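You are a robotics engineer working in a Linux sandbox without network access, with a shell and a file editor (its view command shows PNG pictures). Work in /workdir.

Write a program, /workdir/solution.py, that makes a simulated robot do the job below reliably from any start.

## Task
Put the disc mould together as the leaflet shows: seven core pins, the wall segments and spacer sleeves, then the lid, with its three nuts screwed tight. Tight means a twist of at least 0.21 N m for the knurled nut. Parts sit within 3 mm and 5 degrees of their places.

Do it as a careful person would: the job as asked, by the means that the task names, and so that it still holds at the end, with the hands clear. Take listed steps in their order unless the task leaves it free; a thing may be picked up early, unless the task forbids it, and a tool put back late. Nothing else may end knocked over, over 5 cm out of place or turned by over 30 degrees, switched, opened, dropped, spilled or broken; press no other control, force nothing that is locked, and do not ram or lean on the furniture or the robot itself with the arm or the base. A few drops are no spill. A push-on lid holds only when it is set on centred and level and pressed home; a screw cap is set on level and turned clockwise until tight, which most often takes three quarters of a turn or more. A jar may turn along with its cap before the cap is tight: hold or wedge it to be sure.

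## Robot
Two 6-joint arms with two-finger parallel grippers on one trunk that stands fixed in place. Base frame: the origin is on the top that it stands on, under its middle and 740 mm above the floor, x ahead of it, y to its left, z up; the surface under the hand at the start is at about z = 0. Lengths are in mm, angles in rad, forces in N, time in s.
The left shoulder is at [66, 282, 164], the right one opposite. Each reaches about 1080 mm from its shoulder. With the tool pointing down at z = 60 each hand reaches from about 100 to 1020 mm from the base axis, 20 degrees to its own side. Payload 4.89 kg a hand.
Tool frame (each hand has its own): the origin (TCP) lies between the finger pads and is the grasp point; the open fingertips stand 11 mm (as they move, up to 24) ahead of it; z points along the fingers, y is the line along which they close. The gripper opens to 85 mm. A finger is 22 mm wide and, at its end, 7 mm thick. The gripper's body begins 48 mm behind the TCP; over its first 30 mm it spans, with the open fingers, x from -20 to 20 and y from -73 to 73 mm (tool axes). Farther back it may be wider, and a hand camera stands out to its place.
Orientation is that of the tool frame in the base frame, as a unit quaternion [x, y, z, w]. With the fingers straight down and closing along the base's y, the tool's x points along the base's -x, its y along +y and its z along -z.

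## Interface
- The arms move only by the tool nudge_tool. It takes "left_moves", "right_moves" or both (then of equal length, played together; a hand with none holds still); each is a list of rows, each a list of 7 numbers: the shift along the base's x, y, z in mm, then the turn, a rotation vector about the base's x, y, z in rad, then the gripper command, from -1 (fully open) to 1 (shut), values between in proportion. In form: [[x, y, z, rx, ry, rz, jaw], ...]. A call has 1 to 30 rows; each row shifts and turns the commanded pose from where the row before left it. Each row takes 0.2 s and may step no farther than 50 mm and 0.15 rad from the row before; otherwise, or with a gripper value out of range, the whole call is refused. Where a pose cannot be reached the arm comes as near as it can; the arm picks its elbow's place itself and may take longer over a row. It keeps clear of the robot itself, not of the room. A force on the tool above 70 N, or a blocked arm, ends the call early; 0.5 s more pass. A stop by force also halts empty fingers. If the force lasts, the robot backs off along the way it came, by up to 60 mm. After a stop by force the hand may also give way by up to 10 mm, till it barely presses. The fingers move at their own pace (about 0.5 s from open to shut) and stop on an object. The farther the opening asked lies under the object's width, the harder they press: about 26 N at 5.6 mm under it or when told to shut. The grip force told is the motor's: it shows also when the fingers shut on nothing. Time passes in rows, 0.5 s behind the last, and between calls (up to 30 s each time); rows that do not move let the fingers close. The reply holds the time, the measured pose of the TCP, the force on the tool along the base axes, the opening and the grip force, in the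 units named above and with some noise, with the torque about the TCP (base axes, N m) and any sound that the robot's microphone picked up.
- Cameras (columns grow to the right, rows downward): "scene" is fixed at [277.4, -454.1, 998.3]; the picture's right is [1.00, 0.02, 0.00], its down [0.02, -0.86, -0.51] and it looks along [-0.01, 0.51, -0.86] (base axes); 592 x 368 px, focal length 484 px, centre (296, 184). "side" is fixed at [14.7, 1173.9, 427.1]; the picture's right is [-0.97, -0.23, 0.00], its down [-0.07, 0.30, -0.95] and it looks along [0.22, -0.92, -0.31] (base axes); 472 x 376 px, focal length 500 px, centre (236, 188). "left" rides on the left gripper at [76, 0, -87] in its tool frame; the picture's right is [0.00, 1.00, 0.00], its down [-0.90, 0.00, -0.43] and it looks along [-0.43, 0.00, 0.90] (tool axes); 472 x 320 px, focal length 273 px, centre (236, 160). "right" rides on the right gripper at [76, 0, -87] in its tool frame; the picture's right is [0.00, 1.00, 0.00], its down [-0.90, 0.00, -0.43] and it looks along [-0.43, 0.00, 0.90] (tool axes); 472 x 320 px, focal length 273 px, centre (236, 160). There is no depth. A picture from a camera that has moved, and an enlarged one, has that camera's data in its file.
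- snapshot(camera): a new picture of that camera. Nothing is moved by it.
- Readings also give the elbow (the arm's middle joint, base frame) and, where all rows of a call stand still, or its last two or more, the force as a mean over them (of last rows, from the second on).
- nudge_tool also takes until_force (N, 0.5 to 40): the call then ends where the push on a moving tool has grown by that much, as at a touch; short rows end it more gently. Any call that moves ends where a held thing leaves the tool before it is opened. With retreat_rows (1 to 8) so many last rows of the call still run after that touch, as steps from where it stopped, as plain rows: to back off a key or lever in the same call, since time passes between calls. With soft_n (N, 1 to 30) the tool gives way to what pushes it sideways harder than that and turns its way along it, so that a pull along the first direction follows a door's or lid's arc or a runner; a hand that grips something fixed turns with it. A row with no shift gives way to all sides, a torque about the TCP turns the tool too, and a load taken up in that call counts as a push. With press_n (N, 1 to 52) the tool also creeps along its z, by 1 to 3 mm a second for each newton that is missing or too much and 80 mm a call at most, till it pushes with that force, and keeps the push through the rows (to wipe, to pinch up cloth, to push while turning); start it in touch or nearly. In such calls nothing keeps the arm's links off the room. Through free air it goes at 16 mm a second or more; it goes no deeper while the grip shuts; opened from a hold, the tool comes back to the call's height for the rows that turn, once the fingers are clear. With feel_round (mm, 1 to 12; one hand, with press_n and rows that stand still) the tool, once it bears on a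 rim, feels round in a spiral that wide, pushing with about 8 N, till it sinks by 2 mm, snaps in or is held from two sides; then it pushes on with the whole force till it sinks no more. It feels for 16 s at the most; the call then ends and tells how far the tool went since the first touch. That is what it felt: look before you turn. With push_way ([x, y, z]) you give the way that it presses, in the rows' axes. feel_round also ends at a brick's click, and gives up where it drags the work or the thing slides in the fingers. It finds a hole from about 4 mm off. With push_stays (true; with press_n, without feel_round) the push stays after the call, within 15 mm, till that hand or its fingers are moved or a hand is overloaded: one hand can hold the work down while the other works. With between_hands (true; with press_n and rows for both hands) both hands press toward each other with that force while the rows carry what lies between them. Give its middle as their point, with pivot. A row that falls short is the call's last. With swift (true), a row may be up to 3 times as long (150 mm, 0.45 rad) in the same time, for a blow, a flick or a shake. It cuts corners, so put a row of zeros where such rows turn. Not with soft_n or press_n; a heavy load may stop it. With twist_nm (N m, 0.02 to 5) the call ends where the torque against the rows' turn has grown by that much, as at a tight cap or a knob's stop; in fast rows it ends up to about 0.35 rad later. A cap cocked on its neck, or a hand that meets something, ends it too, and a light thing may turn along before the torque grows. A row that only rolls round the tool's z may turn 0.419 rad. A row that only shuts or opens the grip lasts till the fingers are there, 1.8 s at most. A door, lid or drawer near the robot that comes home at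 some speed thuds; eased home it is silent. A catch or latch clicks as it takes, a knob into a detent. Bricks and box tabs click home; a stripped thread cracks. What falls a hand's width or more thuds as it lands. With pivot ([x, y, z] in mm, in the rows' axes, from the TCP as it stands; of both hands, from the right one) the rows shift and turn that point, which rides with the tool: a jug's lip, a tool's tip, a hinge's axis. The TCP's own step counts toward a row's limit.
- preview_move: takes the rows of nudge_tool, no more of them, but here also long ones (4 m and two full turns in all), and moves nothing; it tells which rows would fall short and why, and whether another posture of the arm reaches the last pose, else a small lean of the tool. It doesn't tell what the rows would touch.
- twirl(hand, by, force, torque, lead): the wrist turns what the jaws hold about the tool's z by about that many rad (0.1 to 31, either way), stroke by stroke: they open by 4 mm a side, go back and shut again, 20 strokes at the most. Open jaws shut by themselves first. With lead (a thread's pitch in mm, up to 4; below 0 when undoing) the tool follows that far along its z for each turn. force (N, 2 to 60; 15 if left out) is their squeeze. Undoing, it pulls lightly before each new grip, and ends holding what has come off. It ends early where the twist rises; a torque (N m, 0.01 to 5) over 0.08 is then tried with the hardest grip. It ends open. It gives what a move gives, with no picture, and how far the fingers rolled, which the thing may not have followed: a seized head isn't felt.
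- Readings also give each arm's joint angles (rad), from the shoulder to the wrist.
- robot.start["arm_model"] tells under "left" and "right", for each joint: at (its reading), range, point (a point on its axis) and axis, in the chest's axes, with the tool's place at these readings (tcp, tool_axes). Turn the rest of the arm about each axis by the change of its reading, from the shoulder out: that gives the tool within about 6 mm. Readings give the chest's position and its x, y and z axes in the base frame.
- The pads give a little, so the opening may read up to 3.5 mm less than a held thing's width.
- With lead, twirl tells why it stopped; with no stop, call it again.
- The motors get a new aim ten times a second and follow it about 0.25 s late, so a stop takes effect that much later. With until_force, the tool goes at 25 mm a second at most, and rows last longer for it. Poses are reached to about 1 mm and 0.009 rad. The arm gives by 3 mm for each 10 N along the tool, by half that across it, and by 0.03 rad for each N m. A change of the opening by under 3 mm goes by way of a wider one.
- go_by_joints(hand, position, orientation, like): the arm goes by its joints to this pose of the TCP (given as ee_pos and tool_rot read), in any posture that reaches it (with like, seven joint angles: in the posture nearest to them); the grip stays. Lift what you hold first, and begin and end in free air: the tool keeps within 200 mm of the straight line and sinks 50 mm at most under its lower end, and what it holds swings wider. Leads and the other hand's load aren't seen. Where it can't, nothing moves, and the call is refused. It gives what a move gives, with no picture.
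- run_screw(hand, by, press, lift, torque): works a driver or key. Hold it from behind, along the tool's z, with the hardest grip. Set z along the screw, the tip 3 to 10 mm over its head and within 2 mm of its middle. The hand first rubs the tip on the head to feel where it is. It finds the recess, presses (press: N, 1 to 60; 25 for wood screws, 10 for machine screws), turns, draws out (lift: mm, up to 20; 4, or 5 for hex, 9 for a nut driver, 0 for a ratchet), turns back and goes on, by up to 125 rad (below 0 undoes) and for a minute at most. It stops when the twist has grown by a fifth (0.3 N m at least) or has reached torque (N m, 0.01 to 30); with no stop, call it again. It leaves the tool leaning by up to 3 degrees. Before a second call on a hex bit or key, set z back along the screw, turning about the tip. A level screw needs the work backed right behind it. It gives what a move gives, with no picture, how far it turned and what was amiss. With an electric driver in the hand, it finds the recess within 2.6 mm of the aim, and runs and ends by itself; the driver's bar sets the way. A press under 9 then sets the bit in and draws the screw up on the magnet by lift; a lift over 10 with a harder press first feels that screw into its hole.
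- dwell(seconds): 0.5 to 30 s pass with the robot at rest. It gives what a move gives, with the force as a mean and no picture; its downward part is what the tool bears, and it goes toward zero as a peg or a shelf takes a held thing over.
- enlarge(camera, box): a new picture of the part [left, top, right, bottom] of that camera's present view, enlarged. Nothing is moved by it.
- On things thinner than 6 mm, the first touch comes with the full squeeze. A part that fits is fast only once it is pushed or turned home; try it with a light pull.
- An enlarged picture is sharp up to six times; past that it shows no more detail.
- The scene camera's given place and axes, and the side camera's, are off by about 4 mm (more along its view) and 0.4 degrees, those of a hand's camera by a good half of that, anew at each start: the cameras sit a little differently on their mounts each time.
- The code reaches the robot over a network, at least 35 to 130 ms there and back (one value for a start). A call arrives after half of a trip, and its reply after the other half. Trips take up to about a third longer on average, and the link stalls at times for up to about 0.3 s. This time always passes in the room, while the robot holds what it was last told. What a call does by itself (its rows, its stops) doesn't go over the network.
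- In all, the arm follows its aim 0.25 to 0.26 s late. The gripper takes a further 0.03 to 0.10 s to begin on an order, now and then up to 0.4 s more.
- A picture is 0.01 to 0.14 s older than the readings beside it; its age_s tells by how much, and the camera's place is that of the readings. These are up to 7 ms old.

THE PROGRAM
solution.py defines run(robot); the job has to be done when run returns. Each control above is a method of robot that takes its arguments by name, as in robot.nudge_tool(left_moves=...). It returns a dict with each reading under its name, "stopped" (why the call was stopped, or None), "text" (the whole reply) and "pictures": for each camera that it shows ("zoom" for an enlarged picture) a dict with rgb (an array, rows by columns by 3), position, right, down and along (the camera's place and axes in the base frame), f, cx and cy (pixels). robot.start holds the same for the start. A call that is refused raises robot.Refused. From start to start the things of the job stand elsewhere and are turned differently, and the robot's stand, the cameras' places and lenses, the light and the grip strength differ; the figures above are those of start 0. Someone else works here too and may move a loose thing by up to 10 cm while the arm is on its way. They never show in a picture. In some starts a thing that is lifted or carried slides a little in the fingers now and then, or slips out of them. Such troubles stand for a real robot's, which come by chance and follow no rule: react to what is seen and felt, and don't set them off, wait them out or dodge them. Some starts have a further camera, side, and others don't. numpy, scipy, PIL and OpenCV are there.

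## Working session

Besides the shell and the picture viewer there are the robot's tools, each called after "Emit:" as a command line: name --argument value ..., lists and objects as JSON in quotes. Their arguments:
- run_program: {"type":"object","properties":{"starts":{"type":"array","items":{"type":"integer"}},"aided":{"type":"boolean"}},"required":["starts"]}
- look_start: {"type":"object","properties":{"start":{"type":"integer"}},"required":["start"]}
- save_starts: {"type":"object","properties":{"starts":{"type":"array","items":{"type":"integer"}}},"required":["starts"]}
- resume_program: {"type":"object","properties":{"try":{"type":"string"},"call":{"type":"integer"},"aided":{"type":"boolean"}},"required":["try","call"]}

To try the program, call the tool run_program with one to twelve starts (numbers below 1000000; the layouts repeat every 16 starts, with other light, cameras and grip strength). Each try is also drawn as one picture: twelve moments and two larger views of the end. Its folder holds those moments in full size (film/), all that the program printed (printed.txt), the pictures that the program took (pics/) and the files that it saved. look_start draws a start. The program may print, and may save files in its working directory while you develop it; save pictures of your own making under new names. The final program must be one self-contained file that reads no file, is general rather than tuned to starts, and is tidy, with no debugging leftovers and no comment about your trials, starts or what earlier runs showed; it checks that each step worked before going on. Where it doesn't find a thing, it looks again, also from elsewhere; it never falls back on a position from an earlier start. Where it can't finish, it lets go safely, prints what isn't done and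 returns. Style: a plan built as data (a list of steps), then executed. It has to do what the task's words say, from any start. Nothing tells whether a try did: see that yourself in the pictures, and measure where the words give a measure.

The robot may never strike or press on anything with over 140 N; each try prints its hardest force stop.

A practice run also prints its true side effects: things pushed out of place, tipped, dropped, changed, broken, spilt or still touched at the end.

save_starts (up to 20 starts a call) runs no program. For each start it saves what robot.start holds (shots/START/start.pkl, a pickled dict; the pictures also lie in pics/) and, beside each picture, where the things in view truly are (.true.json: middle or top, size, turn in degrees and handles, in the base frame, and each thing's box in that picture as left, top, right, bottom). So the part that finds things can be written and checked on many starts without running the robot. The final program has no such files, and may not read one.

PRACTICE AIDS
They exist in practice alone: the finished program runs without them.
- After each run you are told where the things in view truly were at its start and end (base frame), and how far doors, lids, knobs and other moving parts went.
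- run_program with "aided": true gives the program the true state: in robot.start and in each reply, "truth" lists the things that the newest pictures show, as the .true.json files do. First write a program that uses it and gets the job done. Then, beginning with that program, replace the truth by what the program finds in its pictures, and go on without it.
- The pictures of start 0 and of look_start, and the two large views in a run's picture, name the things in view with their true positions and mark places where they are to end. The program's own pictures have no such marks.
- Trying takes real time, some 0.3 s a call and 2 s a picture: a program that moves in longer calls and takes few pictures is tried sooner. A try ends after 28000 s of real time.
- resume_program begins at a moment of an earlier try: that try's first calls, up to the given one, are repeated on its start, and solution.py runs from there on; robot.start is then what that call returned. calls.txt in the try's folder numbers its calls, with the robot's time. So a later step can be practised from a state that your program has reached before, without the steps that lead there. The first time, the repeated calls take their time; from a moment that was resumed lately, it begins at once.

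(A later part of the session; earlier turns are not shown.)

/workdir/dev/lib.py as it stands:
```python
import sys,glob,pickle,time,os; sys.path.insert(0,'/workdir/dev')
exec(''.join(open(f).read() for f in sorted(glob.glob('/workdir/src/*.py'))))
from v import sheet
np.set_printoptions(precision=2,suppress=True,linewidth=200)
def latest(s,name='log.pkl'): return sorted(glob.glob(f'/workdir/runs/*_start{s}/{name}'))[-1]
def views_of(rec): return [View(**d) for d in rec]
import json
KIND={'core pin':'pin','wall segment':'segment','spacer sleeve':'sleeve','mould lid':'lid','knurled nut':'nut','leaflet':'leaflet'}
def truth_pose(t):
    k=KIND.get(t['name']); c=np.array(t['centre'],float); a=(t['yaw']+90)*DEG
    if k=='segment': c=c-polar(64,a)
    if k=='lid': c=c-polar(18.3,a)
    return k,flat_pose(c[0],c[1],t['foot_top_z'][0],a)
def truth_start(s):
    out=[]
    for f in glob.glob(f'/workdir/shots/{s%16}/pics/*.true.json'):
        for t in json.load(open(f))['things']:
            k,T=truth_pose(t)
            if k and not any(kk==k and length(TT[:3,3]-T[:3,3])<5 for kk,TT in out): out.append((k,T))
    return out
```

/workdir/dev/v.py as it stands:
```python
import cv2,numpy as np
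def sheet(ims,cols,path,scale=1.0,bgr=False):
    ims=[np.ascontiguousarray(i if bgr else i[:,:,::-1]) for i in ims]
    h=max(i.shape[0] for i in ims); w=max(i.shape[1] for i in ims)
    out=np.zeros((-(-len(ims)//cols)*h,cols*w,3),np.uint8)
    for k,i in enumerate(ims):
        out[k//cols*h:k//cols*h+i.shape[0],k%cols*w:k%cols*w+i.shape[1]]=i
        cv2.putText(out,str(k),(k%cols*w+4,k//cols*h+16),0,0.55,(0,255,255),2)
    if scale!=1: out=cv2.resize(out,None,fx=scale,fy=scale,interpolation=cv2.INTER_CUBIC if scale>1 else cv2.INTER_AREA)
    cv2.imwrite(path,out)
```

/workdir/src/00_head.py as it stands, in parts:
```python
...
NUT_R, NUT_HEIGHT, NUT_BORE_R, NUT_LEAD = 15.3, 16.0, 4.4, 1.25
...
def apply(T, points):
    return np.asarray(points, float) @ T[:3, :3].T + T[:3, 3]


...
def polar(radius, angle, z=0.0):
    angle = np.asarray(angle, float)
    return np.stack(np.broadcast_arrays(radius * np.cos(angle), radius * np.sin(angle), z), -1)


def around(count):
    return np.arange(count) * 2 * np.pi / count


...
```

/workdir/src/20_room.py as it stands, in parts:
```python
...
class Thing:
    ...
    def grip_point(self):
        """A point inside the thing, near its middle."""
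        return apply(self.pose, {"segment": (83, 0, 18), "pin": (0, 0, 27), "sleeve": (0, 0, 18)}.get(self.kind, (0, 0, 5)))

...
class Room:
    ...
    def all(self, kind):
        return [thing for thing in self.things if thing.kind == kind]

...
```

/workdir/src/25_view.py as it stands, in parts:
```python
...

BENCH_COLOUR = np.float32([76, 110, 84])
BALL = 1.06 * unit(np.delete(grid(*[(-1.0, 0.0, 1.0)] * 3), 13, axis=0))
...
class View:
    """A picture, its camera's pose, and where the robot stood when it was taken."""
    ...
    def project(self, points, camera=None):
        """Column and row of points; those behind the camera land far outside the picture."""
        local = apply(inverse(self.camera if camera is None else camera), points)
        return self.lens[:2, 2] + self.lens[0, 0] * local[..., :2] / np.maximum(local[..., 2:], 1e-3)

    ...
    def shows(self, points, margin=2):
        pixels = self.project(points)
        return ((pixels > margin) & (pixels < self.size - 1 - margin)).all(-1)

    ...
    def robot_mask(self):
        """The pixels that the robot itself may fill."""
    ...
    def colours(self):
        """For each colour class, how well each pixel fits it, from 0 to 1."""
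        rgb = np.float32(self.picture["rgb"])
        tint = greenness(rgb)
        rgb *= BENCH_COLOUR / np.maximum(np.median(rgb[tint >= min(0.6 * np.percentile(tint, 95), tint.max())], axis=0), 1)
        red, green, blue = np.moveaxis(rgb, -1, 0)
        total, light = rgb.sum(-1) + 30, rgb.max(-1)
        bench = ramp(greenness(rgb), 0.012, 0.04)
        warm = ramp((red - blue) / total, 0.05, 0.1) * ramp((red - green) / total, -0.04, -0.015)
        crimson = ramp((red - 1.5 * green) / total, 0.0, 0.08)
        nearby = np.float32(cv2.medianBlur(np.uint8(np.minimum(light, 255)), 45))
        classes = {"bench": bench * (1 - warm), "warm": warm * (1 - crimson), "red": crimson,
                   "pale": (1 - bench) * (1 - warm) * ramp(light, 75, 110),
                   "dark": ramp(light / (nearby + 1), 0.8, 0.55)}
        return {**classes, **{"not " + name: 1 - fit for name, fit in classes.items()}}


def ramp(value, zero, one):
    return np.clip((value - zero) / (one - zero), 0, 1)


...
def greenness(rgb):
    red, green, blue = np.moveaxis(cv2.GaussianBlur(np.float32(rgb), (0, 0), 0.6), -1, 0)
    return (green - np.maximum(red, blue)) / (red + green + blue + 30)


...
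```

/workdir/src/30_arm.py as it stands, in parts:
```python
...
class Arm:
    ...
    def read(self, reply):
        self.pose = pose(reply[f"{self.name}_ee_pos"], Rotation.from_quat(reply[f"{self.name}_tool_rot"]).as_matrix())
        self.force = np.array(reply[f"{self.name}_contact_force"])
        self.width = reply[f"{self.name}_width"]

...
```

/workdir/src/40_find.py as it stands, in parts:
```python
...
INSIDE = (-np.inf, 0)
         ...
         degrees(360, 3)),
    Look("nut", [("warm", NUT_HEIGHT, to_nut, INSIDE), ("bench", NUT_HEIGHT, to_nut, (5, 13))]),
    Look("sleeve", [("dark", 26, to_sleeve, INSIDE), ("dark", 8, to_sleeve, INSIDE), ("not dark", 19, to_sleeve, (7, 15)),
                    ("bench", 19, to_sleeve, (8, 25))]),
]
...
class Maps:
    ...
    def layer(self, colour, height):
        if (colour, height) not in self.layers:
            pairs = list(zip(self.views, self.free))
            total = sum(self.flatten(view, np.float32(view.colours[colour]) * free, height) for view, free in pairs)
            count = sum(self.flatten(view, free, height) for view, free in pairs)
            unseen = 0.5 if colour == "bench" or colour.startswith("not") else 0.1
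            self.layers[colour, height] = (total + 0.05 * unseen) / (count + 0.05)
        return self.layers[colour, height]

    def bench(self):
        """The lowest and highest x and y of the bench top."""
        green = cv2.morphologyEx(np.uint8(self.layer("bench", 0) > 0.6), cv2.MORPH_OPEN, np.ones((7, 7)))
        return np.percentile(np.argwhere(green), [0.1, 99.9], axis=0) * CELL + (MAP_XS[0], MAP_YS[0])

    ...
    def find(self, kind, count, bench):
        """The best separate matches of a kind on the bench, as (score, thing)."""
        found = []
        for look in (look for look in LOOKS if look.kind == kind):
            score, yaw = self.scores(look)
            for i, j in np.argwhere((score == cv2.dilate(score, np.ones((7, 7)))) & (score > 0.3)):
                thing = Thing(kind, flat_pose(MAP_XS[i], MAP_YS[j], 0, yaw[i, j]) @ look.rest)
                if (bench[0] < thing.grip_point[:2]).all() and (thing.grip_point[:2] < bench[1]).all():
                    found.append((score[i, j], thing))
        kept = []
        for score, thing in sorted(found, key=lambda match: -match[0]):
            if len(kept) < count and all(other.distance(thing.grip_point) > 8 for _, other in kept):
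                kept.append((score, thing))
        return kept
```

```bash
cd /workdir && cat > dev/a4.py <<'E'
from lib import *
for s in (0,1,2,3,5,7,9,10,11,12,14,15):
    R=pickle.load(open(f'runs/010_start{s}/log.pkl','rb')); tr=truth_start(s)
    for r in (R[1],R[5]):
        v=View(**r['view']); rgb=np.float32(v.picture['rgb']); t=greenness(rgb); o=[np.median(rgb[t>.6*np.percentile(t,95)],0)]
        for k,T in tr:
            P={'lid':polar(65,around(12),6),'segment':polar(83,np.linspace(-.8,.8,9),36),'nut':polar(9,around(8),16)}.get(k)
            if P is None: continue
            P=apply(T,P)
            if v.shows(P).all():
                px=np.round(v.project(P)).astype(int)
                if not v.robot_mask[px[:,1],px[:,0]].any(): o.append(k[0]+str(np.median(rgb[px[:,1],px[:,0]],0).astype(int)))
        print(s,r['arm'][0],*o[:5])
E
python dev/a4.py
```

```text
0 l [120. 156. 132.] l[254 254 255] n[255 255 155]
0 r [ 94. 124. 103.] s[245 250 253] s[236 240 244] s[196 197 202] n[245 250 234]
1 l [ 78. 103.  84.] l[218 223 227] n[198 166  52]
1 r [ 79. 104.  83.] s[175 176 180] s[236 237 240] n[232 206  76]
2 l [ 96. 118.  92.] l[224 215 213] n[253 242  97]
2 r [ 85. 107.  81.] s[235 228 224] s[225 221 218] s[234 227 224] n[240 237 165]
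3 l [ 90. 108.  81.] l[254 248 246] n[255 249 118] n[255 254 230] n[241 190  58]
3 r [ 91. 117.  90.] s[203 204 203] s[163 160 160] s[255 255 255]
5 l [ 87. 108.  79.] l[235 240 240] n[236 216  77] n[240 244 169]
5 r [ 97. 120.  84.] s[255 255 250] s[248 239 224] s[254 255 253]
7 l [ 92. 114.  90.] l[232 221 218] n[227 171  45] n[255 255 201]
7 r [ 88. 115.  91.] s[254 255 253] s[245 242 241] s[211 208 208]
9 l [ 99. 122.  93.] n[255 255 197]
9 r [76. 99. 78.] s[215 223 229] s[203 208 211] n[197 185  70]
10 l [ 94. 120.  93.] l[254 251 248] n[227 189  60] n[152 106  27]
10 r [ 94. 121.  96.] s[253 250 251] s[146 153 146]
11 l [ 86. 108.  82.] l[239 242 242]
11 r [ 83. 104.  79.] s[209 204 202] s[216 210 209] n[239 238 216] n[228 191  73]
12 l [114. 144. 115.] l[249 245 245] n[255 255 161] n[255 255 159]
12 r [104. 131.  98.] s[255 255 251] s[255 255 246] s[255 248 240]
14 l [ 86. 109.  84.] l[239 234 230] n[246 240 151] n[227 187  58]
14 r [ 85. 110.  83.] s[255 255 249] s[202 195 193] s[255 255 254]
15 l [102. 118.  82.] l[233 212 198] n[244 185  58] n[255 253 148]
15 r [ 93. 111.  79.] s[236 226 215] s[241 229 219]
```

```bash
cd /workdir && python - <<'E'
s=open('src/25_view.py').read()
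s=s.replace("[76, 110, 84]","[88, 112, 86]")
s=s.replace('''        rgb *= BENCH_COLOUR / np.maximum(np.median(rgb[tint >= min(0.6 * np.percentile(tint, 95), tint.max())], axis=0), 1)
''','''        gain = BENCH_COLOUR / np.maximum(np.median(rgb[tint >= min(0.6 * np.percentile(tint, 95), tint.max())], axis=0), 1)
        rgb *= gain + (gain[1] - gain) * ramp(rgb.min(-1, keepdims=True), 200, 250)
''')
open('src/25_view.py','w').write(s)
s=open('src/40_find.py').read()
s=s.replace('''[("dark", 26, to_sleeve, INSIDE), ("dark", 8, to_sleeve, INSIDE), ("not dark", 19, to_sleeve, (7, 15)),
                    ("bench", 19, to_sleeve, (8, 25))]''','''[("not bench", 34, to_sleeve, INSIDE), ("dark", 26, to_sleeve, INSIDE), ("dark", 8, to_sleeve, INSIDE),
                    ("not dark", 19, to_sleeve, (7, 15)), ("bench", 19, to_sleeve, (8, 25))]''')
s=s.replace('''("warm", NUT_HEIGHT, to_nut, INSIDE), ("bench"''','''("warm", NUT_HEIGHT, to_nut, INSIDE), ("not bench", NUT_HEIGHT, to_nut, INSIDE),
                 ("bench"''')
s=s.replace('''0.5 if colour == "bench" or colour.startswith("not") else 0.1''','''0.5 if colour in ("bench", "not pale", "not warm", "not dark") else 0.1''')
open('src/40_find.py','w').write(s)
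E
python dev/a3.py 0 1 2 3 5 7 9 10 11 12 14 15 | sed 's/leaflet/L/;s/mould/M/;s/rack/R/;s/segment/seg/'
```

```text
0: L 0.93(564,231,-1) [0.68] M 0.93(381,198,0) [0.73] R 0.92(255,-99,90) [0.51] lid 0.90(4,-1) seg 0.94(5,-2) 0.93(1,0) 0.90(3,1) [0.67] nut 0.88(1) 0.83(341) 0.80(3) [0.39] sleeve 0.88(1) 0.83(2) 0.81(5) [0.68 93,897] 5
1: L 0.95(525,-27,-1) [0.68] M 0.95(330,-51,0) [0.74] R 0.90(204,-351,90) [0.61] lid 0.88(3,0) seg 0.95(2,0) 0.95(1,0) 0.90(3,0) [0.67] nut 0.92(1) 0.92(3) 0.91(112) [0.58] sleeve 0.86(2) 0.85(2) 0.80(4) [0.69 741,-336] 4
2: L 0.94(543,18,1) [0.65] M 0.94(378,99,0) [0.75] R 0.88(255,-201,90) [0.56] lid 0.90(1,0) seg 0.91(4,-1) 0.91(4,1) 0.90(3,0) [0.62] nut 0.94(172) 0.92(0) 0.91(1) [0.41] sleeve 0.82(3) 0.76(1) 0.73(5) [0.67 780,-276] 5
3: L 0.92(483,0,-1) [0.59] M 0.95(330,0,0) [0.78] R 0.90(207,-297,90) [0.62] lid 0.89(2,0) seg 0.93(2,-1) 0.90(4,0) 0.89(5,-2) [0.59] nut 0.94(1) 0.93(2) 0.86(1) [0.34] sleeve 0.83(5) 0.77(4) 0.77(5) [0.68 732,-357] 5
5: L 0.95(546,69,1) [0.64] M 0.94(378,3,0) [0.79] R 0.90(255,-297,90) [0.58] lid 0.90(2,0) seg 0.93(3,1) 0.93(4,0) 0.90(3,0) [0.62] nut 0.94(4) 0.92(186) 0.91(4) [0.32] sleeve 0.89(4) 0.89(2) 0.87(2) [0.68 783,324] 4
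7: L 0.94(561,75,3) [0.63] M 0.95(381,102,0) [0.77] R 0.92(258,-201,90) [0.55] lid 0.91(2,-1) seg 0.97(1,0) 0.95(2,3) 0.94(1,-1) [0.63] nut 0.95(122) 0.93(1) 0.90(2) sleeve 0.83(6) 0.82(1) 0.76(1) [0.72 786,-186] 4
9: L 0.96(567,-198,1) [0.68] M 0.95(378,-201,0) [0.81] R 0.90(255,-501,90) [0.57] lid 0.88(3,-0) seg 0.95(2,-1) 0.94(3,-3) 0.91(3,0) [0.59] nut 0.91(3) 0.90(2) 0.90(297) [0.40] sleeve 0.83(1) 0.83(2) 0.82(1) [0.67 783,-486] 4
10: L 0.91(567,-48,1) [0.74] M 0.93(375,-3,0) [0.79] R 0.88(252,-297,90) [0.56] lid 0.89(2,1) seg 0.88(7,0) 0.85(6,-2) 0.83(9,0) [0.57] nut 0.92(3) 0.91(2) 0.88(83) sleeve 0.85(6) 0.82(6) 0.80(6) [0.69 774,-288] 5
11: L 0.94(519,-18,11) [0.67] M 0.93(378,-102,0) [0.79] R 0.90(255,-402,90) [0.56] lid 0.86(2,1) seg 0.95(6,-1) 0.95(4,1) 0.92(3,1) [0.63] nut 0.92(1) 0.90(2) 0.81(2) [0.40] sleeve 0.85(3) 0.85(2) 0.83(2) [0.67 783,-285] 4
12: L 0.95(570,150,-3) [0.62] M 0.94(381,153,0) [0.80] R 0.83(258,-147,90) [0.58] lid 0.89(3,1) seg 0.94(2,0) 0.92(2,-2) 0.92(5,0) [0.60] nut 0.98(267) 0.97(3) 0.93(1) sleeve 0.89(4) 0.88(4) 0.78(6) [0.68 786,-105] 4
14: L 0.96(540,174,1) [0.68] M 0.95(378,147,0) [0.81] R 0.90(255,-150,90) [0.58] lid 0.86(1,1) seg 0.96(1,1) 0.96(1,-1) 0.94(3,0) [0.61] nut 0.97(2) 0.96(2) 0.95(116) sleeve 0.87(1) 0.85(1) 0.81(3) [0.68 780,474] 4
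15: L 0.93(528,-18,9) [0.72] M 0.93(375,0,0) [0.80] R 0.92(255,-300,90) [0.56] lid 0.88(5,-0) seg 0.97(1,-2) 0.95(1,0) 0.95(4,1) [0.60] nut 0.95(200) 0.91(2) 0.90(3) [0.45] sleeve 0.88(1) 0.88(0) 0.84(3) [0.68 783,-294] 5
```

```bash
cd /workdir && python - <<'E'
s=open('src/40_find.py').read()
s=s.replace("if (bench[0] < thing.grip_point[:2]).all() and (thing.grip_point[:2] < bench[1]).all():","if np.min((thing.grip_point[:2] - bench[0], bench[1] - thing.grip_point[:2])) > 22:")
open('src/40_find.py','w').write(s)
E
cat > dev/a4.py <<'E'
from lib import *
L=pickle.load(open('runs/006_start0/log.pkl','rb'))+pickle.load(open('runs/008_start16/log.pkl','rb'))
print([(i,x[0]) for i,x in enumerate(L) if x[4] is not None])
E
python dev/a4.py
```

```text
[(0, 'pin'), (1, 'pin'), (2, 'pin'), (3, 'seg'), (4, 'seg'), (5, 'seg'), (6, 'seg'), (7, 'seg'), (8, 'seg'), (9, 'seg'), (10, 'seg'), (11, 'seg'), (12, 'sleeve'), (13, 'sleeve'), (14, 'sleeve'), (15, 'sleeve'), (16, 'sleeve'), (17, 'sleeve'), (18, 'all'), (19, 'lid'), (20, 'lid'), (21, 'lid'), (22, 'nut'), (23, 'nut'), (24, 'nut'), (25, 'nut'), (26, 'nut'), (27, 'nut'), (28, 'nut'), (29, 'nut'), (30, 'nut'), (31, 'nut'), (32, 's'), (33, 'nut'), (34, 'nut'), (35, 'nut'), (36, 'nut'), (37, 'nut'), (38, 's'), (39, 'nut'), (40, 'nut'), (41, 'nut'), (42, 's'), (43, 'nut'), (44, 'nut'), (45, 'nut'), (46, 's')]
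```

```bash
cd /workdir && cat >> dev/a4.py <<'E'
sheet([L[i][4]['rgb'] for i in (0,1,2,3,4,5,12,13,14,18,19,20,21,33,34,35)],4,'dev/a.png')
E
python dev/a4.py >/dev/null
```

```text
(no output)
```

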